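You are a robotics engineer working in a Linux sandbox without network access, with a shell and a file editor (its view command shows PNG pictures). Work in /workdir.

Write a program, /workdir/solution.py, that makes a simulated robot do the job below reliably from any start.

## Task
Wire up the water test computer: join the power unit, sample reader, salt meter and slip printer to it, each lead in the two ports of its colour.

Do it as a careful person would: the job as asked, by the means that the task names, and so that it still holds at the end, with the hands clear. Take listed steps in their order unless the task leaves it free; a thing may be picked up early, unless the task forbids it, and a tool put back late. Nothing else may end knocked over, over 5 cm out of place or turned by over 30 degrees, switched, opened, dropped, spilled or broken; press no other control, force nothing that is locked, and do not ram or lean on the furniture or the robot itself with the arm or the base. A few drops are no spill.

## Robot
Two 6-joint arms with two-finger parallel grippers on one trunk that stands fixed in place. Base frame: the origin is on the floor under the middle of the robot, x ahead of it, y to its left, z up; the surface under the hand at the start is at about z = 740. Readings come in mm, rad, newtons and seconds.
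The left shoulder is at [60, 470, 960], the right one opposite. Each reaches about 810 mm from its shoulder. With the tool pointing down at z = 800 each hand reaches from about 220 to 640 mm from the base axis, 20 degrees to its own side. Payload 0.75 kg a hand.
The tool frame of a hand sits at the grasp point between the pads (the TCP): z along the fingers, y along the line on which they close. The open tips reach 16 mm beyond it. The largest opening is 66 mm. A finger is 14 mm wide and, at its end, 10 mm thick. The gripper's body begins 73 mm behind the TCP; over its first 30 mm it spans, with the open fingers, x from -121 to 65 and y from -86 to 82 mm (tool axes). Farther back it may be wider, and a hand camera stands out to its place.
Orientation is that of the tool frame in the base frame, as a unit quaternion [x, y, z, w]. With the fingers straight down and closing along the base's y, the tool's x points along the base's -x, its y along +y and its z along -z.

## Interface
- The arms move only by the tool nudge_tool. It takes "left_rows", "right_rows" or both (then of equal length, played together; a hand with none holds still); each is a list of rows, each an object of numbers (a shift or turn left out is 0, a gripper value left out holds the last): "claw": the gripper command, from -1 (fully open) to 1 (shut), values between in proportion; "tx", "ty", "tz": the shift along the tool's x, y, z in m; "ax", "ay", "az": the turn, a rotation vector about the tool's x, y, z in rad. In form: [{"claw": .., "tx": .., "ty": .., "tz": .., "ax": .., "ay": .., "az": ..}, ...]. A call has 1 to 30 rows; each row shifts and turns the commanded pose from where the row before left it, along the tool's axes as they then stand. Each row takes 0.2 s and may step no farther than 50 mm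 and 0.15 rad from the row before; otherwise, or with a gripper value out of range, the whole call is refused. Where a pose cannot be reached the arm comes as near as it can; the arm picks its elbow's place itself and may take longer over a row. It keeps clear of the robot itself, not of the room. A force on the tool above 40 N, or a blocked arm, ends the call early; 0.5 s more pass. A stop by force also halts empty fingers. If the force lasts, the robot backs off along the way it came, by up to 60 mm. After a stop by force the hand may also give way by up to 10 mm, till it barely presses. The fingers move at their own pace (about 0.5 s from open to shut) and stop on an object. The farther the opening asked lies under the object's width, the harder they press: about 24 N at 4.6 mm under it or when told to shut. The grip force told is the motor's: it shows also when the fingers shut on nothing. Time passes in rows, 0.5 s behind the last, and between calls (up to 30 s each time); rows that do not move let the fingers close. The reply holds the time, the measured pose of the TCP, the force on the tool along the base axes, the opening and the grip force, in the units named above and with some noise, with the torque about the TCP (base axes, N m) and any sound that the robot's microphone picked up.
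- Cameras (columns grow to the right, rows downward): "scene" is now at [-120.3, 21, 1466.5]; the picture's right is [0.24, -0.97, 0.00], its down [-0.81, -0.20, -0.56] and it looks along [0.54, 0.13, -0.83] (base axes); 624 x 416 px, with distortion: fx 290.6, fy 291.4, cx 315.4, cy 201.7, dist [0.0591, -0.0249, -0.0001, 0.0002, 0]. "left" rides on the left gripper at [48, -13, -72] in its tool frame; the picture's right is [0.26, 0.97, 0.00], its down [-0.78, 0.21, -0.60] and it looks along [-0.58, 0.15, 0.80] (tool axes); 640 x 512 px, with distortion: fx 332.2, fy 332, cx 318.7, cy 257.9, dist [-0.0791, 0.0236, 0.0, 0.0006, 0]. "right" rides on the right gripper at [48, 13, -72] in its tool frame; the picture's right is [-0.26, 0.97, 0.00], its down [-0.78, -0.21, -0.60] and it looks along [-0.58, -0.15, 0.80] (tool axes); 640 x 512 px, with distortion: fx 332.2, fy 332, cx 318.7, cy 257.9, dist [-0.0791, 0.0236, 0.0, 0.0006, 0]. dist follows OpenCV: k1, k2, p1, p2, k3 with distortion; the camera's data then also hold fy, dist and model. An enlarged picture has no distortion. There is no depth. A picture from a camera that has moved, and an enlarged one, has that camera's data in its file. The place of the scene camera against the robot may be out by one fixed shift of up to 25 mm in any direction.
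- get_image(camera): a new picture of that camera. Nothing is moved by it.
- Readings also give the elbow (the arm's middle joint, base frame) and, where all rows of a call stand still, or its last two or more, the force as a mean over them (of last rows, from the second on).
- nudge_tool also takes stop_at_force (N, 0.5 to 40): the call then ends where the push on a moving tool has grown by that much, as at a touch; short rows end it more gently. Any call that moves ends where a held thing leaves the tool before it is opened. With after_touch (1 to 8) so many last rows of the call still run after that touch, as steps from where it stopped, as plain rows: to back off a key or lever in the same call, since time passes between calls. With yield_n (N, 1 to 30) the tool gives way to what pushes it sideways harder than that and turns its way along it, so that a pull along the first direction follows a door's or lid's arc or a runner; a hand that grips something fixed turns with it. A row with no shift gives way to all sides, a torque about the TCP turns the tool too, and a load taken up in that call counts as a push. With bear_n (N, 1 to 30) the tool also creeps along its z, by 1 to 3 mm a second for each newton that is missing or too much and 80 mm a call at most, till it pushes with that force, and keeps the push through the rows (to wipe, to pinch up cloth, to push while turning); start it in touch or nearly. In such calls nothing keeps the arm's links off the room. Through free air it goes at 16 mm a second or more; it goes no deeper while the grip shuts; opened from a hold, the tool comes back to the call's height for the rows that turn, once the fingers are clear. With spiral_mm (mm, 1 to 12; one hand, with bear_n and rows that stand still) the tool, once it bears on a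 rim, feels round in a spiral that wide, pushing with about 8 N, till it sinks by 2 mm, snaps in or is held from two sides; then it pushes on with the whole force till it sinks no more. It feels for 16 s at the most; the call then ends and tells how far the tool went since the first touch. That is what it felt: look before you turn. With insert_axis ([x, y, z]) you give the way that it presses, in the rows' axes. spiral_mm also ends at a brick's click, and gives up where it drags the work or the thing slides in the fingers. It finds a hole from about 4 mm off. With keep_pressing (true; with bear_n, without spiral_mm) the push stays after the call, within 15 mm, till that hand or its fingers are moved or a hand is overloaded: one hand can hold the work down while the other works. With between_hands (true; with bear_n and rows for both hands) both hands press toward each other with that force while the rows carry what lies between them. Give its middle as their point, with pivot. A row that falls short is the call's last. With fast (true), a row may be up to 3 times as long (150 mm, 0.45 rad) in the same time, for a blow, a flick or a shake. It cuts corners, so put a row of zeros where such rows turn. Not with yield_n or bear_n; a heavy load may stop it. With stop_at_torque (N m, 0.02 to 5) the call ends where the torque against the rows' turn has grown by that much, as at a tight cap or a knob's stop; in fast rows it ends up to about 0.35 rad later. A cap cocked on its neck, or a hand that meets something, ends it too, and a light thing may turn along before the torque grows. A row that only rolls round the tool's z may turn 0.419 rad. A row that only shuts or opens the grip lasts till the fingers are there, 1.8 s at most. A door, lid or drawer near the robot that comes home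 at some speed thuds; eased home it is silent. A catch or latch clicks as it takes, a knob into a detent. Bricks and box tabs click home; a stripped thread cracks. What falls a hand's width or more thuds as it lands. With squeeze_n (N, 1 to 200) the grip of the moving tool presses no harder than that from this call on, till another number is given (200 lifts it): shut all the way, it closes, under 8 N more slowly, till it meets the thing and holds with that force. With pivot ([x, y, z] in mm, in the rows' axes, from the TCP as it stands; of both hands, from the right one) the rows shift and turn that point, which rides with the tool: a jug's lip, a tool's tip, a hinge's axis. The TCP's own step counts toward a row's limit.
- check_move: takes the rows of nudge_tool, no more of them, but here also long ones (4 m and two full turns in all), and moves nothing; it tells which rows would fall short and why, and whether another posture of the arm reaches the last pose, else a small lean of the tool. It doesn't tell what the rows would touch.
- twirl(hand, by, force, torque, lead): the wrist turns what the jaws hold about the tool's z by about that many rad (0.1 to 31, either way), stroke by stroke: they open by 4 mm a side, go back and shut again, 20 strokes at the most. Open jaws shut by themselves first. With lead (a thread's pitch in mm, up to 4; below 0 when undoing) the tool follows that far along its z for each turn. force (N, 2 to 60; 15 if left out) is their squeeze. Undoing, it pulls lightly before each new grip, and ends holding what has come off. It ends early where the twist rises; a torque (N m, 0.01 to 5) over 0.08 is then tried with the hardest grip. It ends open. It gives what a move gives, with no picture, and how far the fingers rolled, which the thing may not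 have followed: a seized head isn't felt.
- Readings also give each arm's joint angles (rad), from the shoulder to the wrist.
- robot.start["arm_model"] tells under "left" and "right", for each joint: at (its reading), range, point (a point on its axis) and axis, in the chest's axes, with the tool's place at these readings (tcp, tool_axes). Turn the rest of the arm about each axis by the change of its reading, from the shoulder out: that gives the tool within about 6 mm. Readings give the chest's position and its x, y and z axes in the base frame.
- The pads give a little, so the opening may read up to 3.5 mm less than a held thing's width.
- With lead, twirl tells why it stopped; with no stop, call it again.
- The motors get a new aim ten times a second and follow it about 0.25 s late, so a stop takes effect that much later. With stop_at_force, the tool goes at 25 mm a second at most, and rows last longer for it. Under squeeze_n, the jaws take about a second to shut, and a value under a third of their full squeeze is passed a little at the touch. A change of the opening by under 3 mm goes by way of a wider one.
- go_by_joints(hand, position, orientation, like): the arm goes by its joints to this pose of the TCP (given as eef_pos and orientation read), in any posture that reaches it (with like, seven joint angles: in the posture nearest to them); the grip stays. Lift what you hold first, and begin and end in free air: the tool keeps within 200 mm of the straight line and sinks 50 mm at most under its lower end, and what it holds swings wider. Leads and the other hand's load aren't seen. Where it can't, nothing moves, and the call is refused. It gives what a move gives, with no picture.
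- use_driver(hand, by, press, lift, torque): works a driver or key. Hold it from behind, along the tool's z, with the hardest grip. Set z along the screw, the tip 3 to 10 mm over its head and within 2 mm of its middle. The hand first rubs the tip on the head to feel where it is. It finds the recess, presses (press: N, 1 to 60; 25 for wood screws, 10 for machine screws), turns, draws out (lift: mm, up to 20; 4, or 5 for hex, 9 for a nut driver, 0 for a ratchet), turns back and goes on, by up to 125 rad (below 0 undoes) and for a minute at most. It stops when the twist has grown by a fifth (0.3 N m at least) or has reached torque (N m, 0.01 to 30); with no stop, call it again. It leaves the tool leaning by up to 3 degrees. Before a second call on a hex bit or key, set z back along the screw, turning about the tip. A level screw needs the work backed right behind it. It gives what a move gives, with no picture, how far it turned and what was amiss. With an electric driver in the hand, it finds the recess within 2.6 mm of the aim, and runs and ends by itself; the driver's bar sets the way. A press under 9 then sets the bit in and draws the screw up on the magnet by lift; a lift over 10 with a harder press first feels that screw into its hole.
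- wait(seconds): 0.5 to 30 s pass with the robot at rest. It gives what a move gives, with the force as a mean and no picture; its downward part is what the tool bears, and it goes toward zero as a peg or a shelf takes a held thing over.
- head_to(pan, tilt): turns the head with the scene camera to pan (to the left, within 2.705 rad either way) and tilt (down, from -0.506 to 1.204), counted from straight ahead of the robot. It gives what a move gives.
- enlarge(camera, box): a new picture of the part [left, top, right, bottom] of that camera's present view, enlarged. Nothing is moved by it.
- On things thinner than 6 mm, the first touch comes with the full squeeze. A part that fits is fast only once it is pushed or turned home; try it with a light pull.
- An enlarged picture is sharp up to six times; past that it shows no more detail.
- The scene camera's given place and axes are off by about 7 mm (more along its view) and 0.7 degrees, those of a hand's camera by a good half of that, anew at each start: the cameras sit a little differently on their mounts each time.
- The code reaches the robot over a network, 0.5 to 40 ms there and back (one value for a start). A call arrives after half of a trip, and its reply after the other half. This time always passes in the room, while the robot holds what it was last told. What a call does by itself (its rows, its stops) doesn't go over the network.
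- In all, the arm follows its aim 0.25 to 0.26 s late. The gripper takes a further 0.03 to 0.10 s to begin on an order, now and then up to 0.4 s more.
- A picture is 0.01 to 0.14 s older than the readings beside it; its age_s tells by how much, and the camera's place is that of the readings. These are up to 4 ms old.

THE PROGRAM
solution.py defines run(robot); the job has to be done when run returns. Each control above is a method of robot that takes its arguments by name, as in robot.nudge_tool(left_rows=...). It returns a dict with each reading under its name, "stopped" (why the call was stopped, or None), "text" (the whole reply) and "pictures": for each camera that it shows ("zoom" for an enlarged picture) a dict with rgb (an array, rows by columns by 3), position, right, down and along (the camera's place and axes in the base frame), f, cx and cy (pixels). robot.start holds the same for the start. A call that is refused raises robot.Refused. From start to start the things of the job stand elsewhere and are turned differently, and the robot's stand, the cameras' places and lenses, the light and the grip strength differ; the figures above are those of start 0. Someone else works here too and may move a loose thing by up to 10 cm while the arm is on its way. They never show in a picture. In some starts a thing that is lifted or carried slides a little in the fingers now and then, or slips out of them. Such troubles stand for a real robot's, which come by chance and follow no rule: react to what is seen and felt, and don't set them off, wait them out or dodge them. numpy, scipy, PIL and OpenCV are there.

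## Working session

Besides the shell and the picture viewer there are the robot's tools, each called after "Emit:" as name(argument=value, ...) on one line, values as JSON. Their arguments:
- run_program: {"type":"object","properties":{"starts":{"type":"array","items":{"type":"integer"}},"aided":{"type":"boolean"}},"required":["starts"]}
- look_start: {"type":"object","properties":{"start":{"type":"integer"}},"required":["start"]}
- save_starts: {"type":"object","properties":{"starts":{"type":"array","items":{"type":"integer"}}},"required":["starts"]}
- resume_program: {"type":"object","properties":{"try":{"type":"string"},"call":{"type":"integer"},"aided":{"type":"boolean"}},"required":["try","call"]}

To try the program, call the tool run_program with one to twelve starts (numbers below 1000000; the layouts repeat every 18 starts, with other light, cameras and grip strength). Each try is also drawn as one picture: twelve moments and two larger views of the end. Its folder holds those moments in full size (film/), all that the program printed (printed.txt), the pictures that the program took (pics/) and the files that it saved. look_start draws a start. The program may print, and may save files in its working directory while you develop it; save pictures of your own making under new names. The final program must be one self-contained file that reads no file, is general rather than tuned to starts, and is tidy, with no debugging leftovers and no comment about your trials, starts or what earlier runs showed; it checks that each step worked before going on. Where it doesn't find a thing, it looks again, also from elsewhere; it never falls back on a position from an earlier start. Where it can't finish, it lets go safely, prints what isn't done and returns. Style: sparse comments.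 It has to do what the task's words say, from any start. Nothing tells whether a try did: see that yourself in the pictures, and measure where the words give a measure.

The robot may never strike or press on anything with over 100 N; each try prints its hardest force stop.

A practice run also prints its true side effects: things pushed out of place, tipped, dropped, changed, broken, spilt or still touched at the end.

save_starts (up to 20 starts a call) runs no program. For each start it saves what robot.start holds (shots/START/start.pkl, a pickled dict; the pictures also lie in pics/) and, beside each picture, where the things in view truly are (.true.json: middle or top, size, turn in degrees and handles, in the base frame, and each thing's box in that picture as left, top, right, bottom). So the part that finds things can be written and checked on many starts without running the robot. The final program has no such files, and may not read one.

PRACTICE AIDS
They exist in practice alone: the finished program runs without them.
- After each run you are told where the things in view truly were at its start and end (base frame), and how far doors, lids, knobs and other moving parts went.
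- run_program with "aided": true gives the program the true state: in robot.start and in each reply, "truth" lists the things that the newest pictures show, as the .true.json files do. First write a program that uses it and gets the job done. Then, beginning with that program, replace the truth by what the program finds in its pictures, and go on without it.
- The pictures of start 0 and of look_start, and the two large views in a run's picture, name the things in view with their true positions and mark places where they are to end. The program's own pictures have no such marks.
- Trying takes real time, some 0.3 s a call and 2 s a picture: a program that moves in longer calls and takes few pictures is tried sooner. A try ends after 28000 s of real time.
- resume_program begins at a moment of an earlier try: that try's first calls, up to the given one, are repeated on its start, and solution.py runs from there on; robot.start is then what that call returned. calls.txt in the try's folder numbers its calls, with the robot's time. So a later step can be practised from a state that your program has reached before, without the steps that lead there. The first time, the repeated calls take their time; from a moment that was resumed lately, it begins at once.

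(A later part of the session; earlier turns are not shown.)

View /workdir/v/m.png

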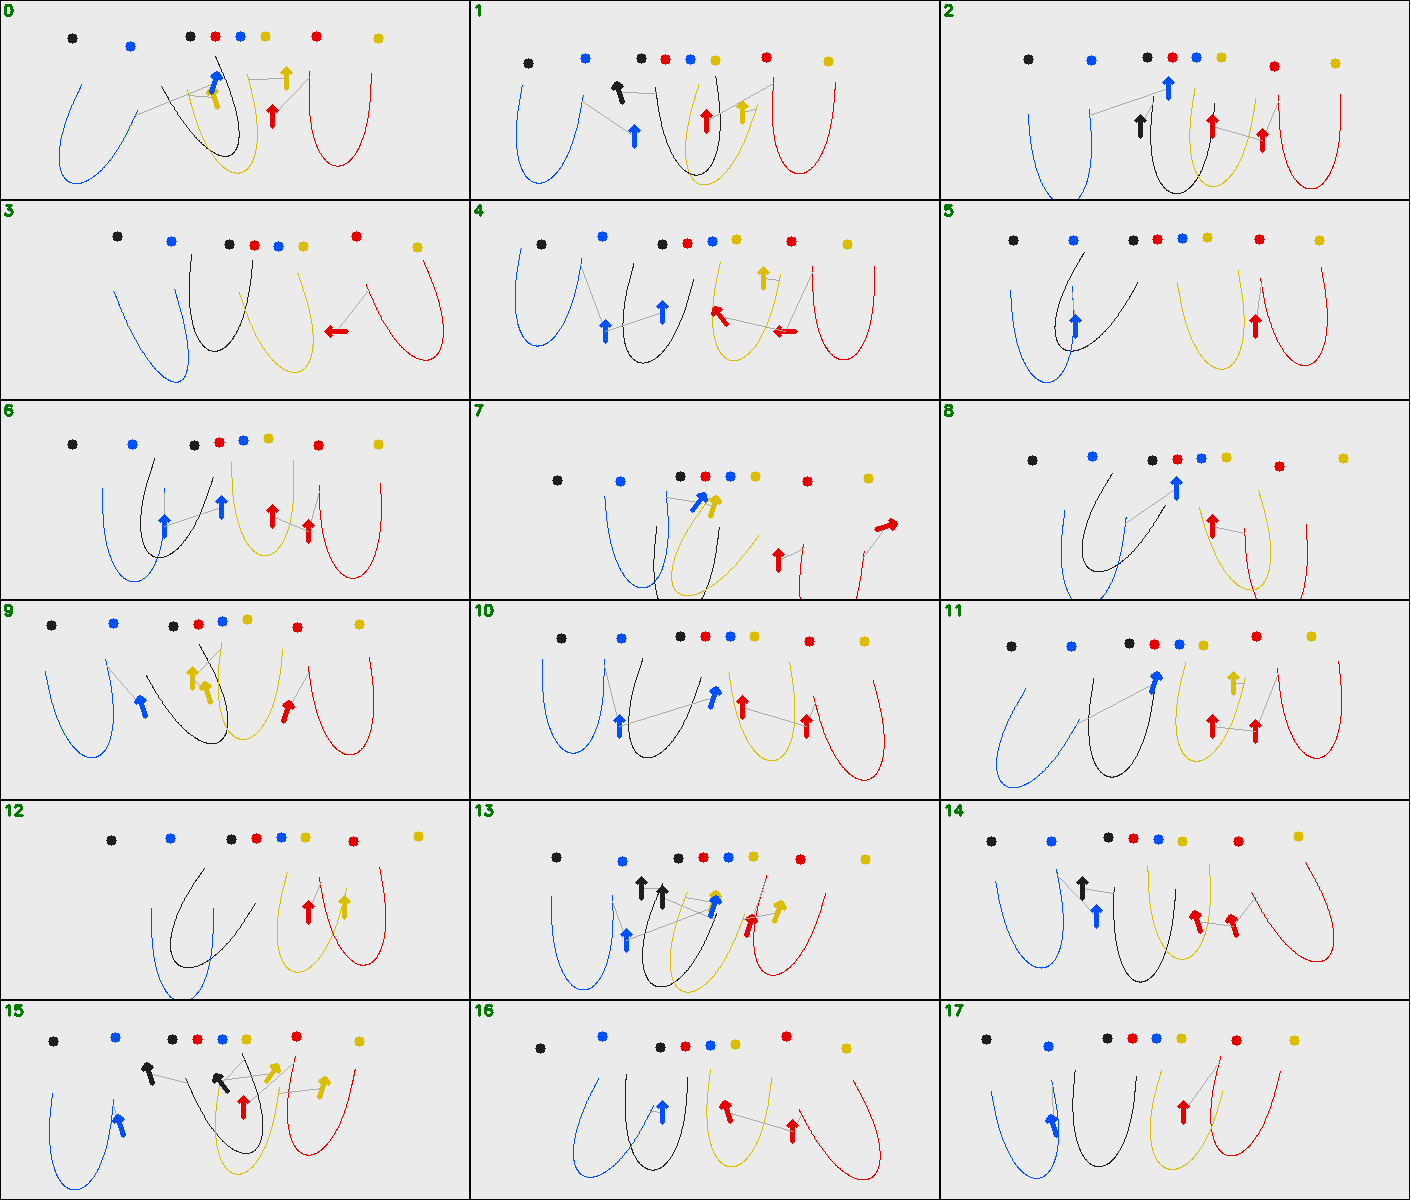

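```bash
cd /workdir && wc -l src/*.py && cat src/d_bench.py
```

```text
  120 src/a_geom.py
  448 src/b_vision.py
  216 src/c_arm.py
  205 src/d_bench.py
  319 src/e_hands.py
  231 src/f_job.py
   92 src/z_debug.py
 1631 total


LEAD, SIDE_ROOM = 440.0, 55.0
# How far before the devices a plug still lies safely on the table.
DEEPEST = 225.0


class Port:
    def __init__(self, colour, place):
        self.colour, self.place = colour, place
        self.on_computer = self.filled = False
        self.failures = self.relays = self.waits = 0
        self.plug = self.insertion = None

    def __str__(self):
        return f"the {self.colour} port of the {'computer' if self.on_computer else DEVICES[self.colour]}"


class Bench:
    """What the cameras show of ports and leads, in the scene camera's frame."""

    def __init__(self, robot, arms):
        self.robot, self.arms = robot, arms
        self.ports, self.views, self.loose = [], [], {}
        # What the hand cameras saw from close by: (colour, pose, whether a plug lay there).
        self.sightings = []

    def ports_of(self, colour):
        return sorted((p for p in self.ports if p.colour == colour), key=lambda p: p.place[1, 3])

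    def depth(self, points):
        """How far behind the devices' faces these points lie."""
        xs, ys = np.transpose([p.place[:2, 3] for p in self.ports])
        return points[..., 0] - xs[np.argmin(np.abs(points[..., 1:2] - ys), -1)]

    def on_table(self, points):
        ys, depth = [p.place[1, 3] for p in self.ports], self.depth(points)
        return (depth < -18) & (depth > -360) & (points[..., 1] > min(ys) - 170) & (points[..., 1] < max(ys) + 200)

    def intrusion(self, ports, points):
        """By how many mm a plug lying at these points is in the way of leads in these ports."""
        worst = np.full(points.shape[:-1], -SIDE_ROOM)
        for colour in {p.colour for p in ports}:
            ends = np.array([p.place[:2, 3] for p in ports if p.colour == colour])
            (x, y), half = ends.mean(0), np.ptp(ends[:, 1]) / 2
            aside = np.abs(points[..., 1] - y)
            # A lead that is in at both ends hangs as half an ellipse.
            bow = (2 * LEAD / np.pi - half) * np.sqrt(np.maximum(1 - (aside / (half + 45)) ** 2, 0)) * (half > 0)
            worst = np.maximum(worst, np.minimum(half + SIDE_ROOM - aside, 85 + np.maximum(bow, 80) - x + points[..., 0]))
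        return worst

    def finished(self):
        return [port for port in self.ports if all(p.filled for p in self.ports_of(port.colour))]

    def crowding(self, tools):
        """How close the hand comes to table, devices and seated plugs in these tool poses."""
        body = apply(tools, HAND)
        room = body[..., 2] - TABLE - 12
        for port in self.ports:
            x, y = np.moveaxis(body[..., :2] - port.place[:2, 3], -1, 0)
            half, top = (50, COMPUTER_TOP) if port.on_computer else (80, DEVICE_TOP[port.colour])
            top = np.where(port.on_computer & (x > 95), 1020, np.minimum(top, 845 + x))
            room = np.where((np.abs(y) < half) & (x > -10), np.minimum(room, body[..., 2] - top), room)
            if port.filled:
                room = np.where((np.abs(y) < 32) & (x > -55), np.minimum(room, body[..., 2] - 785), room)
        fingers = apply(tools, np.vstack([finger(side, 30) for side in (-1, 1)]))
        return excess((15 - room.min(1)) / 5) + excess((self.depth(fingers).max(1) + 8) / 2.5)

    def scene_views(self, x, ys=(390, 30, -330), half=(84, 56)):
        for arm in self.arms:
            arm.park()
        middles = self.scene.project([[x, y, TABLE] for y in ys])
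        boxes = np.clip(np.hstack([middles - half, middles + half]), 0, np.tile(self.scene.size, 2))
        return [View(self.robot.enlarge(camera="scene", box=[int(v) for v in box])["pictures"]["zoom"]) for box in boxes]

    def hand_views(self, stands):
        """Views from above the table's near side, from each (sideways offset, tilt) of each arm."""
        views = []
        for arm in self.arms:
            for y, tilt in stands:
                arm.move(pose((285, y * arm.sign, 935)) @ hand_axes(0, tilt), pace=45, opening=66)
                views.append(arm.look(arm.tool[:3, 3], 500))
                views[-1].camera = inv(arm.frame) @ views[-1].camera
            arm.park()
        return views

    def find_ports(self):
        found, views = {}, []
        for attempt in range(4):
            if attempt < 3:
                self.robot.head_to(pan=0.03 + 0.05 * attempt, tilt=0.95 - 0.04 * attempt)
                self.scene = View(self.robot.get_image(camera="scene")["pictures"]["scene"])
                views += self.scene_views(520) if attempt == 0 else self.scene_views(540, range(-450, 600, 200), (60, 40))
            else:
                views += self.hand_views(((400, 0), (200, 0)))
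            found = {c: distinct([f for view in views for f in search_ports(view, c) if f[0] > 0.85], 70) for c in COLOURS}
            if all(len(pair) >= 2 for pair in found.values()):
                break
        self.ports = [Port(c, place) for c, pair in found.items() if len(pair) >= 2 for _, place in pair[:2]]
        if not self.ports:
            raise Trouble("no pair of ports was found")
        middle = np.median([p.place[1, 3] for p in self.ports])
        for colour in {p.colour for p in self.ports}:
            min(self.ports_of(colour), key=lambda p: abs(p.place[1, 3] - middle)).on_computer = True
        self.set_lanes()
        note("ports", [p.place for p in self.ports])

    def set_lanes(self):
        for arm in self.arms:
            arm.front = min(p.place[0, 3] for p in self.ports) + arm.frame[0, 3]

    def check_ports(self):
        """Follows ports that have moved, and notices plugs that have come out."""
        for colour in COLOURS:
            free = distinct([f for view in self.views for f in search_ports(view, colour)], 30)
            for port in self.ports_of(colour):
                score, place = max((f for f in free if distance(f[1], port.place) < 125), key=lambda f: f[0], default=(0, None))
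                if port.filled and score > 0.96: note("filled port scores", str(port), score)
                if score > 1.1:
                    if port.filled: note("CAME OUT", str(port))
                    port.filled = False
                    if distance(place, port.place) > 6:
                        note("PORT MOVED", str(port), place)
                        port.place = pose(place[:3, 3], port.place[:3, :3])

    def find_plugs(self, views, colour):
        seated = [p.place[:3, 3] for p in self.ports_of(colour) if p.filled]
        allowed = lambda p: self.on_table(p) and all(np.linalg.norm(p - end) < 560 for end in seated)
        astray = lambda plug: max(min(distance(plug, p.place) for p in self.ports_of(colour)) - 300, 0) / 1000
        found = distinct([(score - astray(plug), plug) for view in views for score, plug in search_plugs(view, colour, allowed)], 28)
        for seen_colour, seen, there in self.sightings:
            for k, (score, plug) in enumerate(found):
                if seen_colour == colour and distance(seen, plug) < 20:
                    found[k] = (max(score, 0.75), seen) if there else (score - 0.2, plug)
        return sorted(found, key=lambda f: -f[0])

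    def survey(self):
        """Looks the bench over; where plugs are missing, the hands look too."""
        self.views = self.scene_views(np.median([p.place[0, 3] for p in self.ports]) - 105)
        self.check_ports()
        self.set_lanes()
        extra = []
        for colour in COLOURS:
            wanted = sum(not p.filled for p in self.ports_of(colour))
            found = self.find_plugs(self.views, colour) if wanted else []
            if sum(score > 0.7 for score, _ in found) < wanted:
                extra = extra or self.hand_views(((400, -25), (140, -25)))
                found = self.find_plugs(self.views + extra, colour)
            if wanted: note("loose", colour, found[:3])
            self.loose[colour] = [plug for score, plug in found[:wanted] if score > 0.5]

    def strain(self, arm, tools):
        """How awkward these tool poses are; beyond AWKWARD they are not to be tried."""
        tools = np.reshape(tools, (-1, 4, 4))
        return arm.strain(arm.frame @ tools) + self.crowding(tools)

    def view_of(self, point):
        """A hand camera's view that has this point of the table clear of the fingers and of the plate."""
        stands = []
        for arm, yaw, tilt, away in itertools.product(self.arms, range(-60, 61, 20), range(-55, -14, 10), (220, 260, 300)):
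            axes = hand_axes(yaw, tilt)
            tool = pose(point - apply(axes @ arm.mount, away * unit(np.array([0, -0.42, 1])))) @ axes
            x, _, z = (tool @ arm.mount)[:3, 3]
            nearest = x - (x - PLATE_FRONT) * (z - TABLE) / (z - PLATE_UNDERSIDE)
            cost = 3 * self.strain(arm, tool)[0] + excess((nearest + 70 - point[0]) / 15) + (300 - away) / 40 + abs(yaw) / 60
            stands.append((cost, arm, arm.frame @ tool))
        stands.sort(key=lambda stand: stand[0])
        for cost, arm, tool in stands[:10]:
            if arm.can_follow([tool]):
                note("stand", point, cost, arm.side, tool, np.degrees(np.arcsin(np.hypot(*tool[:2, 2]))))
                arm.move(tool, pace=45, opening=66)
                view = arm.look(apply(arm.frame, point), 500)
                view.camera = inv(arm.frame) @ view.camera
                arm.park()
                return view
        raise Trouble("no hand camera reaches over the leads")

    def crossings(self, pair, plugs):
        """The upper colour at each crossing of two leads behind these plugs, the nearest to the plugs first."""
        middle = np.mean([plug[:3, 3] for plug in plugs], 0)
        for back in (170, 90):
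            point = np.mean([apply(plug, [-back, 0, 0]) for plug in plugs], 0)
            found = search_crossings(self.view_of(point), pair, self.on_table)
            note("crossings", found)
            if found:
                break
        return [upper for upper, place in sorted(found, key=lambda f: np.linalg.norm(f[1] - middle))]

    def clear_spots(self, plug, colour):
        """Poses at which this plug could be laid down, and how much is in the way of each."""
        seen = {c: np.max([table_map(view, view.likeness(c)) for view in self.views], 0) > 0.6 for c in COLOURS}
        own = seen.pop(colour) & (np.linalg.norm(MAP - apply(plug, [-60, 0, 0]), axis=-1) > 100)
        back = np.median([p.place[0, 3] for p in self.ports]) - MAP[..., 0]
        taken = np.any([own, *seen.values()], 0) & self.on_table(MAP) & (back < DEEPEST + 45)
        room = map_distance(taken)
        room_at = lambda points: sample_at(room, (points[..., 1::-1] - MAP[0, 0, 1::-1]) / MAP_STEP)
        places = MAP[::8, ::12][back[::8, ::12] < DEEPEST] * [1, 1, 0] + [0, 0, TABLE + BODY[2]]
        places = places[(self.depth(places) < -65) & self.on_table(places + [0, 120, 0]) & self.on_table(places - [0, 120, 0])]
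        way = np.linspace(plug[:3, 3], places, 60)
        over = np.any((room_at(way) < 4) & (np.linalg.norm(way - way[0], axis=-1) > 12), 0)
        spots = np.tile([turn(z=yaw) for yaw in range(-90, 91, 18)], (len(places), 1, 1, 1))
        spots[..., :3, 3] = places[:, None]
        over, spots = np.repeat(over, spots.shape[1]), spots.reshape(-1, 4, 4)
        along = apply(spots, np.array([[x, 0, 0] for x in (-16, -4, 8, 22)], float))
        return spots, excess((30 - room_at(along).min(1)) / 8) + 12 * over + (heading(spots) / 50) ** 2
```

```bash
cd /workdir && cat src/f_job.py
```

```text
AWKWARD = 10.0
PORT_TILTS = (14, 20, 26, 32, 38, 44)
RELAY_TILTS = (-15, 0, 14, 26, 38)
# A plug that intrudes by more mm than this is moved out of the way.
IN_THE_WAY = 22.0


class Job:
    def __init__(self, robot):
        self.arms = [Arm(robot, side) for side in ("left", "right")]
        self.bench = Bench(robot, self.arms)
        self.order, self.doubtful = [], []
        self.untanglings = 0

    def cost(self, arm, tools):
        cost = self.bench.strain(arm, tools)
        return cost + 100 * (cost > AWKWARD)

    def direct_ways(self, plugs, port):
        """Each arm and grasp, with what it costs to take each of these plugs straight to the port."""
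        for arm, tilt in itertools.product(self.arms, PORT_TILTS):
            grasp = grasp_frame(tilt)
            tools = [port.place @ shift(-gap) @ grasp for gap in (BODY[0], STAND_OFF + 25)]
            at_port = self.cost(arm, tools).max() + excess((arm.stretch(arm.frame @ tools[0]) - 0.85) / 0.035)
            if at_port < 150:
                yield at_port + self.cost(arm, plugs @ grasp) + ((tilt - 17) / 16) ** 2, arm, grasp

    def intrusion(self, port, points):
        """By how many mm this port's plug, lying at these points, is in the way of the plugs that go in before it."""
        earlier = self.order[:self.order.index(port)]
        worst = self.bench.intrusion(earlier, points)
        for first in (p for p in earlier if p.colour == port.colour):
            # On the wrong side of its other end, a lead would loop over itself.
            x, y = np.moveaxis(points[..., :2] - first.place[:2, 3], -1, 0)
            worst = np.maximum(worst, SIDE_ROOM + x / 4 - y * np.sign(port.place[1, 3] - first.place[1, 3]))
        return worst

    def relay_ways(self, port, wish):
        """Each arm and grasp, with the best spot to lay the port's plug down at and the cost of that."""
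        plug = port.plug
        spots, costs = self.bench.clear_spots(plug, port.colour)
        for end in (p.place if p.filled else p.plug for p in self.bench.ports_of(port.colour) if p is not port):
            costs += 0 if end is None else excess((distance(spots, end) - LEAD + 100) / 20)
        costs += distance(spots, plug) / 150 + excess(self.intrusion(port, spots[:, :3, 3]) / 7)
        # A plug stays as it is laid only if it points away from its lead.
        ahead, aside, _ = apply(inv(plug), spots[:, :3, 3]).T
        bearing = heading(plug) + np.degrees(np.arctan2(aside, 130 + np.maximum(ahead, 0)))
        costs += excess((np.abs(wrap(bearing - heading(spots))) - 25) / 25)
        onward = np.min([np.full(len(spots), 300)] + [way[0] for way in self.direct_ways(spots, port)], 0)
        costs += onward if wish is None else wish(spots) + np.minimum(onward / 3, 3)
        best = np.argsort(costs)[:1500]
        spots, costs = spots[best], costs[best]
        for arm, tilt, flip in itertools.product(self.arms, RELAY_TILTS, (0, 180)):
            grasp = grasp_frame(tilt, flip)
            at_plug = self.cost(arm, plug @ grasp)[0]
            if at_plug < 100:
                swing = np.abs(wrap(heading(spots) + flip) - wrap(heading(plug) + flip))
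                total = costs + 2 * self.cost(arm, spots @ grasp) + 300 * (swing > 160)
                yield at_plug + total.min() + ((tilt - 14) / 16) ** 2 + flip / 90 + 6 + 5 * port.relays, arm, grasp, spots[np.argmin(total)]

    def plan(self, port, wish):
        """The arm, its grasp, and the spot to lay the plug down at if it is not to go straight to the port."""
        plug = port.plug
        ways = [] if wish else [(cost[0], arm, grasp, None) for cost, arm, grasp in self.direct_ways(plug[None], port) if cost[0] < 100]
        if min((way[0] for way in ways), default=np.inf) > 7 or port.failures > 2:
            ways += self.relay_ways(port, wish)
        luck = np.random.default_rng(port.failures)
        ways.sort(key=lambda way: way[0] + luck.uniform(0, 2 * port.failures))
        for cost, arm, grasp, spot in ways[:10]:
            goal = port.place @ shift(-BODY[0]) if spot is None else spot
            start, end = (arm.frame @ T @ grasp for T in (plug, goal))
            if arm.can_follow([raised(start, 60), start, raised(start, 60), raised(end, 30), end]):
                note("plan", str(port), plug, arm.side, "tilt", np.degrees(np.arcsin(grasp[0, 2])), "cost", cost, "spot", spot)
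                return arm, grasp, spot
        raise Trouble(f"no arm reaches the {port.colour} plug")

    def carry(self, port, wish=None):
        """Takes the port's plug to the port; with a wish, to the spot on the table that costs least by it."""
        arm, grasp, spot = self.plan(port, wish)
        try:
            if port.failures and spot is None:
                register(self.bench, arm, port.place[1, 3])
            Pick(self.bench, arm, port.colour, arm.frame @ port.plug, grasp).take(port.failures)
            if spot is None:
                Insertion(self.bench, arm, port, grasp).run()
            else:
                lay_down(arm, spot)
                port.relays += not wish
                port.waits += bool(wish)
        except Trouble:
            recover(self.bench, arm)
            raise

    def arrange(self):
        """Gives each open port its plug and its turn.

        Each lead's nearer end comes first, from the inner devices outward. Then the leads are completed,
        from the outer devices inward, so that no loose plug has to be taken from under a finished lead.
        """
        bench, pairs = self.bench, []
        for colour in (c for c in COLOURS if bench.ports_of(c)):
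            plugs = bench.loose[colour]
            near, far = sorted(bench.ports_of(colour), key=lambda p: (not p.filled, sum(distance(p.place, T) ** 2 for T in plugs)))
            side = np.sign(far.place[1, 3] - near.place[1, 3])
            plugs = [None] * near.filled + sorted(plugs, key=lambda T: side * T[1, 3] - 0.3 * T[0, 3]) + [None] * 2
            near.plug, far.plug = plugs[:2]
            pairs.append((near, far))
        middle = np.mean([p.place[1, 3] for p in bench.ports if p.on_computer])
        pairs.sort(key=lambda pair: max(abs(p.place[1, 3] - middle) for p in pair))
        order = [near for near, _ in pairs] + [far for _, far in pairs[::-1]]
        self.order = sorted(order, key=lambda p: 0 if p.filled else p.failures // 3)

    def toward(self, port):
        """The next move toward plugging this port: first the plugs that are in its way are moved off."""
        own = [p for p in self.bench.ports_of(port.colour) if p.filled or p is port]
        later = [p for p in self.order[self.order.index(port) + 1:] if p.plug is not None and p.waits + p.failures < 4]
        for other in sorted(later, key=lambda p: p.colour != port.colour):
            place = other.plug[:3, 3]
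            if (self.intrusion(other, place) if other.colour == port.colour else self.bench.intrusion(own, place)) > IN_THE_WAY:
                return other, lambda spots: 0
        return port, None

    def far_pair(self):
        """The inner ports of the two leads that end up wide apart: hooked together, these would not reach."""
        for left, right in itertools.permutations(filter(None, map(self.bench.ports_of, COLOURS)), 2):
            if left[0].place[1, 3] - right[1].place[1, 3] > 100:
                return left[0], right[1]
        return ()

    def untangle(self, left, right):
        """The move that takes the upper of two crossed leads off the lower, if they are crossed."""
        if left.plug is None or right.plug is None or self.untanglings > 8:
            return None
        self.untanglings += 1
        uppers = self.bench.crossings((left.colour, right.colour), (left.plug, right.plug))
        if left.plug[0, 3] > right.plug[0, 3]:
            overlap = (inv(left.plug) @ right.plug)[1, 3]
        else:
            overlap = -(inv(right.plug) @ left.plug)[1, 3]
        crossed = overlap + 20 * (len(uppers) % 2) > 0
        note("untangle", uppers, overlap)
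        if not crossed and len(set(uppers)) < 2:
            self.untanglings = np.inf
            return None
        upper, lower = (right, left) if uppers[:1] == [right.colour] else (left, right)
        side = 1 if (upper is left) == crossed else -1
        if crossed and len(set(uppers)) < 2 and side * (upper.place[1, 3] - lower.plug[1, 3]) > 40:
            return self.toward(upper)
        beyond = lambda spots: side * (inv(lower.plug) @ spots)[..., 1, 3]
        outer, = (p for p in self.bench.ports_of(upper.colour) if p is not upper)
        if crossed and outer.plug is not None and beyond(outer.plug) < 100 and outer.waits < 3:
            return outer, lambda spots: excess((130 - beyond(spots)) / 8)
        return upper, lambda spots: ((beyond(spots) - 55) / 7) ** 2

    def next_move(self):
        self.bench.survey()
        self.arrange()
        port = next((p for p in self.order if p.plug is not None and p.failures < 10), None)
        if port is None:
            return None
        pair = self.far_pair()
        return port in pair and self.untangle(*pair) or self.toward(port)

    def plug_in(self):
        idle = 0
        for _ in range(70):
            move = None
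            try:
                move = self.next_move()
                if move:
                    self.carry(*move)
            except Trouble as trouble:
                print(f"Trouble: {trouble}.")
                if move:
                    move[0].failures += 1
                else:
                    for arm in self.arms:
                        recover(self.bench, arm)
                continue
            idle = 0 if move else idle + 1
            if idle > 2 or idle and all(p.filled for p in self.bench.ports):
                return

    def inspect(self):
        """Goes over all plugs that are in, since a tug on a lead loosens a plug without a sound."""
        self.doubtful = []
        for arm in self.arms:
            for port in sorted(self.bench.ports, key=lambda p: arm.sign * p.place[1, 3]):
                try:
                    if port.filled and port.insertion.arm is arm and not port.insertion.inspect():
                        self.doubtful.append(port)
                except Trouble as trouble:
                    print(f"Trouble: {trouble}.")
                    self.doubtful.append(port)
                    recover(self.bench, arm)
            recover(self.bench, arm)
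        return not self.doubtful

    def work(self):
        bench = self.bench
        for arm in self.arms:
            arm.park()
        for arm in self.arms:
            arm.calibrate()
            arm.park()
        bench.find_ports()
        for arm in self.arms:
            register(bench, arm, 190 * arm.sign)
            arm.park()
        for _ in range(3):
            self.plug_in()
            if self.inspect():
                return

    def report(self):
        missing = [str(p) for p in self.bench.ports if not p.filled or p in self.doubtful]
        missing += [f"the {c} ports (not found)" for c in COLOURS if not self.bench.ports_of(c)]
        print("Not done: no plug is surely home in " + ", ".join(missing) + "." if missing else "All four leads are plugged in.")


def run(robot):
    job = Job(robot)
    try:
        job.work()
    except Trouble as trouble:
        print(f"Trouble: {trouble}.")
    for arm in job.arms:
        recover(job.bench, arm)
    job.report()
```

```bash
cd /workdir && cat src/e_hands.py
```

```text
STAND_OFF = 50.0
HOME_GAP = 1.0
# Openings read on a plug that lies flat, and on one that lies on its side.
FLAT, ON_SIDE = (15.6, 18.0), (12.5, 15.6)
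OPENING = 27
# Places along a plug at which to grip it, and the square mm of leads there that count as none.
PLACES = np.arange(-23, 32, 2.0)
CLEAR = 10.0


def grasp_frame(tilt, flip=0):
    """The tool's pose in the plug's frame."""
    return shift(-1, 0, -2.5) @ hand_axes(flip, tilt) @ shift(z=-16)


def register(bench, arm, near):
    """Ties the arm's frame to the scene camera's by looking at a free port near this y."""
    for port in sorted((p for p in bench.ports if not p.filled), key=lambda p: abs(p.place[1, 3] - near))[:3]:
        stands = [port.place @ shift(-95, 0, 35) @ hand_axes(0, tilt) for tilt in (20, 35)]
        costs = bench.strain(arm, stands)
        if costs.min() > AWKWARD:
            continue
        arm.travel(arm.frame @ stands[int(costs[0] > costs[1] + 2)], opening=66)
        guess = arm.frame @ port.place
        fit = fit_port(arm.look(guess[:3, 3], 70), port.colour, guess, 40, (30, 30, 30, 5, 5, 10))
        note("register", arm.side, fit.pose[:3, 3] - port.place[:3, 3], fit.support)
        if fit.support > 0.7:
            arm.frame = pose(fit.pose[:3, 3] - port.place[:3, 3])
            port.place = pose(port.place[:3, 3]) @ turn(z=heading(fit.pose))
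            return


class Pick:
    """Taking one plug. Poses are in the arm's frame."""

    def __init__(self, bench, arm, colour, guess, grasp):
        self.bench, self.arm, self.colour, self.plug, self.grasp = bench, arm, colour, guess, grasp

    def at(self, x=-1, y=0, z=0):
        return self.plug @ shift(x + 1, y, z) @ self.grasp

    def reaches(self, *tools):
        return self.bench.strain(self.arm, inv(self.arm.frame) @ np.array(tools)) < 1.5 * AWKWARD

    def sight(self):
        """Finds the plug from above, and tells how many square mm of leads are in the fingers' way along it."""
        bench, arm, guess = self.bench, self.arm, self.plug
        for radius in (70, 160):
            view = arm.look(guess[:3, 3], radius)
            near = lambda p: np.linalg.norm(p - guess[:3, 3]) < 0.7 * radius and bench.on_table(apply(inv(arm.frame), p))
            found = [f for f in search_plugs(view, self.colour, near, guess) if f[0] > 0.5]
            if found:
                break
        else:
            bench.sightings.append((self.colour, inv(arm.frame) @ guess, False))
            raise Trouble(f"no {self.colour} plug lies where it was seen")
        score, plug = max(found, key=lambda f: f[0] - distance(f[1], guess) / 250)
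        fit = fit_plug(view, self.colour, plug)
        self.plug = level(fit.pose)
        note("plug", self.colour, score, fit.support, to_vector(inv(guess) @ fit.pose))
        if distance(self.plug, guess) > 45 or abs(heading(inv(guess) @ self.plug)) > 70 or not self.reaches(self.at())[0]:
            bench.sightings.append((self.colour, inv(arm.frame) @ self.plug, True))
            raise Trouble(f"the {self.colour} plug lies otherwise than it seemed")
        shadow = lead_shadow(view, self.colour, self.plug)
        arm.move(self.at(z=24), opening=OPENING, rest=2)
        view = arm.look(self.plug[:3, 3], 42)
        fit = fit_plug(view, self.colour, self.plug, (3, 3, 3, 4, 5, 4))
        if fit.support > 0.4:
            self.plug = level(fit.pose)
        shadow = np.minimum(shadow, lead_shadow(view, self.colour, self.plug))
        clutter = 13 * ndimage.uniform_filter1d(shadow.sum(1), 13, 0).max(1)
        note("plug2", to_vector(inv(self.plug) @ fit.pose), fit.support, "clutter", clutter[7:63:4].astype(int).tolist())
        return np.interp(PLACES, AROUND[:, 0, 0, 0], clutter)

    def close(self, x, y=0):
        arm = self.arm
        arm.move(self.at(x, y, 24), self.at(x, y, 4), opening=OPENING + 2 * abs(y), rest=1)
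        arm.settle(self.at(x, y), (2.2, 2.2, 1.3), 2)
        if arm.grip(0):
            arm.grip(OPENING)
            arm.move(self.at(x, y, 3))
            arm.grip(0)
        note("grip", x, y, arm.width)

    def hold(self):
        """The pads have centred the plug and squared it up."""
        off = to_vector(self.grasp @ inv(self.arm.tool) @ self.plug)
        self.arm.held = inv(self.grasp) @ from_vector(off * [1, 0, 1, 0, 1, 0])

    def let_go(self):
        self.arm.grip(30)
        self.arm.move(raised(self.arm.tool, 55))
        self.arm.grip(62)

    def draw_back(self, x, veer=0):
        """Slides the gripped plug out from under what lies on it."""
        ends = [self.plug @ shift(-45 * share, 30 * veer * share) @ turn(z=-25 * veer * share) for share in (1, 0.7, 0.4)]
        tool = shift(x + 1, 0, 2) @ self.grasp
        self.plug = next((end for end in ends if self.reaches(end @ tool)[0]), self.plug)
        self.arm.move(self.plug @ tool, pace=10, free=False)

    def topple(self, side):
        """Pushes a plug that lies on its side over by its upper edge."""
        self.arm.grip(40)
        self.arm.move(self.at(z=7), rest=1)
        self.arm.move(self.at(y=28 * side, z=7), pace=6, free=False)
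        self.arm.move(self.at(y=20 * side, z=10), self.at(z=55))
        self.arm.grip(62)

    def take(self, luck):
        arm, askew, shunned = self.arm, 0, np.zeros(len(PLACES))
        arm.travel(self.at(z=55), opening=62)
        for attempt in range(7):
            clutter = self.sight()
            side = (-1) ** (attempt + luck)
            cost = np.maximum(clutter - CLEAR, 0) + np.abs(PLACES + 1) / 8 + 4 * (PLACES < -7) + shunned
            best = np.argmin(cost + 1000 * ((PLACES > 5) | ~self.reaches(*(self.at(x) for x in PLACES))))
            x = PLACES[best]
            self.close(x, 6 * side * askew)
            flat, beset = FLAT[0] <= arm.width < FLAT[1], clutter[best] > 3 * CLEAR
            askew = int(arm.width > FLAT[1] and clutter[best] < CLEAR)
            if flat and x >= -7 and not (beset and attempt < 3):
                self.hold()
                self.bench.sightings = [s for s in self.bench.sightings if s[0] != self.colour]
                if clutter[PLACES > x].max() > 1.5 * CLEAR:
                    self.draw_back(x)
                return
            if x >= -7 and ON_SIDE[0] < arm.width < ON_SIDE[1]:
                note("TOPPLE")
                self.topple(side)
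                continue
            if 3 < arm.width < FLAT[1] or attempt > 1:
                note("TOW")
                self.draw_back(x, side * (beset or attempt > 1))
                shunned[:] = 0
            else:
                shunned += 12 * (np.abs(PLACES - x) < 5)
            self.let_go()
        raise Trouble(f"the fingers did not close cleanly on the {self.colour} plug")


def lay_down(arm, spot):
    target = arm.frame @ spot @ inv(arm.held)
    arm.travel(raised(target, 10))
    arm.move(raised(target, -1.5), pace=6, free=False)
    arm.drive([arm.tool])
    arm.grip(30)
    arm.move(raised(arm.tool, 40))


class Insertion:
    """Putting the held plug into a port. Places are those of the pin's tip in the port's frame."""

    # Deeper than this, the tip is in the hole and not on the face.
    ENTERED = 4.0

    def __init__(self, bench, arm, port, grasp):
        self.bench, self.arm, self.port, self.colour, self.grasp = bench, arm, port, port.colour, grasp
        self.place = arm.frame @ port.place
        self.length = PIN[port.colour][0]
        self.pin = shift(BODY[0] + self.length)

    def at(self, x, y=0, z=0):
        return self.place @ shift(x, y, z) @ inv(self.arm.held @ self.pin)

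    def tip(self):
        return (inv(self.place) @ self.arm.tool @ self.arm.held @ self.pin)[:3, 3]

    def approach(self):
        """From the stand-off, finds how the plug sits in the fingers and where the port is."""
        arm, port = self.arm, self.port
        arm.travel(self.at(-STAND_OFF, 0, -5))
        plug = arm.tool @ arm.held
        fit = fit_held(arm.look(plug[:3, 3], 36), self.colour, plug, search=True)
        note("held", to_vector(inv(plug) @ fit.pose), fit.support, fit.count)
        if fit.support > 0.45:
            arm.held = inv(arm.tool) @ fit.pose
        for side, radius, reach in ((0, 50, 16), (15, 80, 28), (-15, 80, 28)):
            if side:
                arm.move(self.at(-STAND_OFF, side, -14))
            view = arm.look(self.place[:3, 3], radius)
            view.hide_plug(arm.tool @ arm.held, self.colour)
            fit = fit_port(view, self.colour, self.place, reach, (reach, reach, reach, 3, 3, 6))
            note("port", to_vector(inv(self.place) @ fit.pose), fit.support, fit.count)
            if fit.support > 0.55:
                break
        else:
            raise Trouble(f"{port} is not where it was seen")
        self.place = fit.pose
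        port.place = pose(port.place[:3, 3]) @ turn(z=heading(self.place))
        if self.bench.strain(arm, port.place @ inv(level(self.place)) @ self.at(self.length))[0] > 2 * AWKWARD:
            raise Trouble(f"the {self.colour} plug sits badly in the fingers")

    def sight(self):
        """Renews the places of plug and port from one picture of both."""
        arm, gap = self.arm, -self.tip()[0]
        view = arm.look(apply(self.place, [-16 - gap / 2, 0, 0]), 34 + gap / 2)
        plug = arm.tool @ arm.held
        fit = fit_held(view, self.colour, plug)
        if fit.support < 0.4:
            fit = fit_held(view, self.colour, plug, search=True)
        slid = distance(plug @ self.pin, fit.pose @ self.pin)
        note("held", to_vector(inv(plug) @ fit.pose), fit.support, fit.count, slid)
        if fit.support > 0.7 and slid > 1.2:
            arm.held = inv(arm.tool) @ fit.pose
        view.hide_plug(arm.tool @ arm.held, self.colour)
        fit = fit_port(view, self.colour, self.place, 5, (4, 4, 4, 2, 2, 2))
        note("near", to_vector(inv(self.place) @ fit.pose), fit.support, fit.count, "tip", to_vector(inv(fit.pose) @ arm.tool @ arm.held @ self.pin))
        if fit.support > 0.55:
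            self.place = fit.pose

    def push(self, x, y, z, pace=3):
        """A stretched arm's own friction may trip the force stop, which does no harm here."""
        try:
            self.arm.move(self.at(x, y, z), pace=pace, rest=2, free=False)
        except Trouble:
            if self.arm.held is None:
                raise

    def enter(self, width):
        """Presses the pin lightly on the face and steers it round the mouth till it goes in."""
        trim, last = np.array([0, 0.4]), np.inf
        for step, aim in enumerate(np.vstack([np.zeros((3, 2)), width * ring(7)[[2, 4, 6, 1, 3, 5, 0]]])):
            x, *across = self.tip()
            if x > min(self.length - 4, 6.5):
                return
            if x < max(self.ENTERED - 0.8, last + 0.3):
                trim = np.clip(0.7 * trim + 0.6 * (aim - across), -3, 3) if step else trim
                across = aim + trim
            self.push(max(x, 0.5) + min(3.4 + 0.3 * step, 5), *across)
            last = x
            note("enter", self.tip(), self.arm.force)

    def seat(self, tries=7):
        """Pushes on along the hole, harder at each stall, till the plug has snapped in and is home."""
        arm, stalls, after = self.arm, 0, 0
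        while stalls < tries and after < 2:
            x, y, z = self.tip()
            if x > self.length + 5 + 2 * arm.snapped or after and x > self.length + 2.5:
                break
            after += arm.snapped
            self.push(x + 4.8 + stalls * (0.5 if arm.snapped else 1.1), y + 0.6 * (stalls > 1) * (-1) ** stalls, z, pace=8)
            note("seat", self.tip(), arm.force, arm.snapped)
            stalls += self.tip()[0] < x + 1.0 and not arm.snapped

    def release(self):
        arm = self.arm
        self.port.filled = True
        arm.drive([arm.tool])
        arm.grip(30)
        arm.move(raised(arm.tool, 45))

    def run(self):
        arm = self.arm
        arm.snapped = False
        self.approach()
        for attempt in range(4):
            for x in (-22, -8, -1):
                arm.move(self.at(x, 0, 0.3), pace=8, rest=2)
                self.sight()
            self.enter(0.7 + 0.4 * attempt)
            self.sight()
            if self.tip()[0] > self.ENTERED:
                self.seat()
            if arm.snapped:
                drift = self.place[:3, 3] - (arm.frame @ self.port.place)[:3, 3]
                arm.frame = pose(np.clip(drift / 2, -3, 3)) @ arm.frame
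                self.port.insertion = self
                return self.release()
            note("BACK OUT")
            self.push(-6, *self.tip()[1:])
        raise Trouble(f"the plug did not snap into {self.port}")

    def inspect(self):
        """Looks whether the plug is still home, and presses it home if it is not."""
        arm = self.arm
        for attempt in range(3):
            plug = self.place @ shift(-BODY[0])
            arm.travel(raised(plug @ self.grasp, 50), opening=62)
            for radius, reach in ((45, 10), (90, 45)):
                rim, fit = fit_seated(arm.look(plug[:3, 3], radius), self.colour, self.place, reach)
                if rim.support > 0.45:
                    break
            else:
                raise Trouble(f"{self.port} is not where it was")
            gap = -(inv(rim.pose) @ fit.pose)[0, 3] - BODY[0]
            note("inspect", str(self.port), "gap", gap, rim.support, rim.count, fit.support, to_vector(inv(self.place) @ rim.pose), to_vector(inv(rim.pose) @ fit.pose)[1:])
            self.place = pose(rim.pose[:3, 3], self.place[:3, :3])
            if gap < HOME_GAP + 0.5 * attempt or attempt == 2:
                return gap < HOME_GAP + 1
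            pick = Pick(self.bench, arm, self.colour, self.place @ shift(-BODY[0] - min(gap, 8)), self.grasp)
            pick.close(-1 + 3 * attempt)
            if not FLAT[0] <= arm.width < FLAT[1] + 0.5:
                pick.let_go()
                continue
            self.port.filled = arm.snapped = False
            pick.hold()
            self.seat(3 + 3 * attempt)
            self.release()


def recover(bench, arm):
    """Lays down whatever is held, clear of the devices, and parks the arm."""
    try:
        if arm.held is not None:
            plug = inv(arm.frame) @ level(arm.tool @ arm.held)
            back = shift(min(0, -115 - bench.depth(plug[:3, 3])))
            arm.move(back @ arm.tool, pace=8)
            lay_down(arm, raised(back @ plug, TABLE + BODY[2] - plug[2, 3]))
    except Trouble:
        pass
    for _ in range(3):
        try:
            arm.grip(34)
            return arm.park()
        except Trouble:
            continue
```

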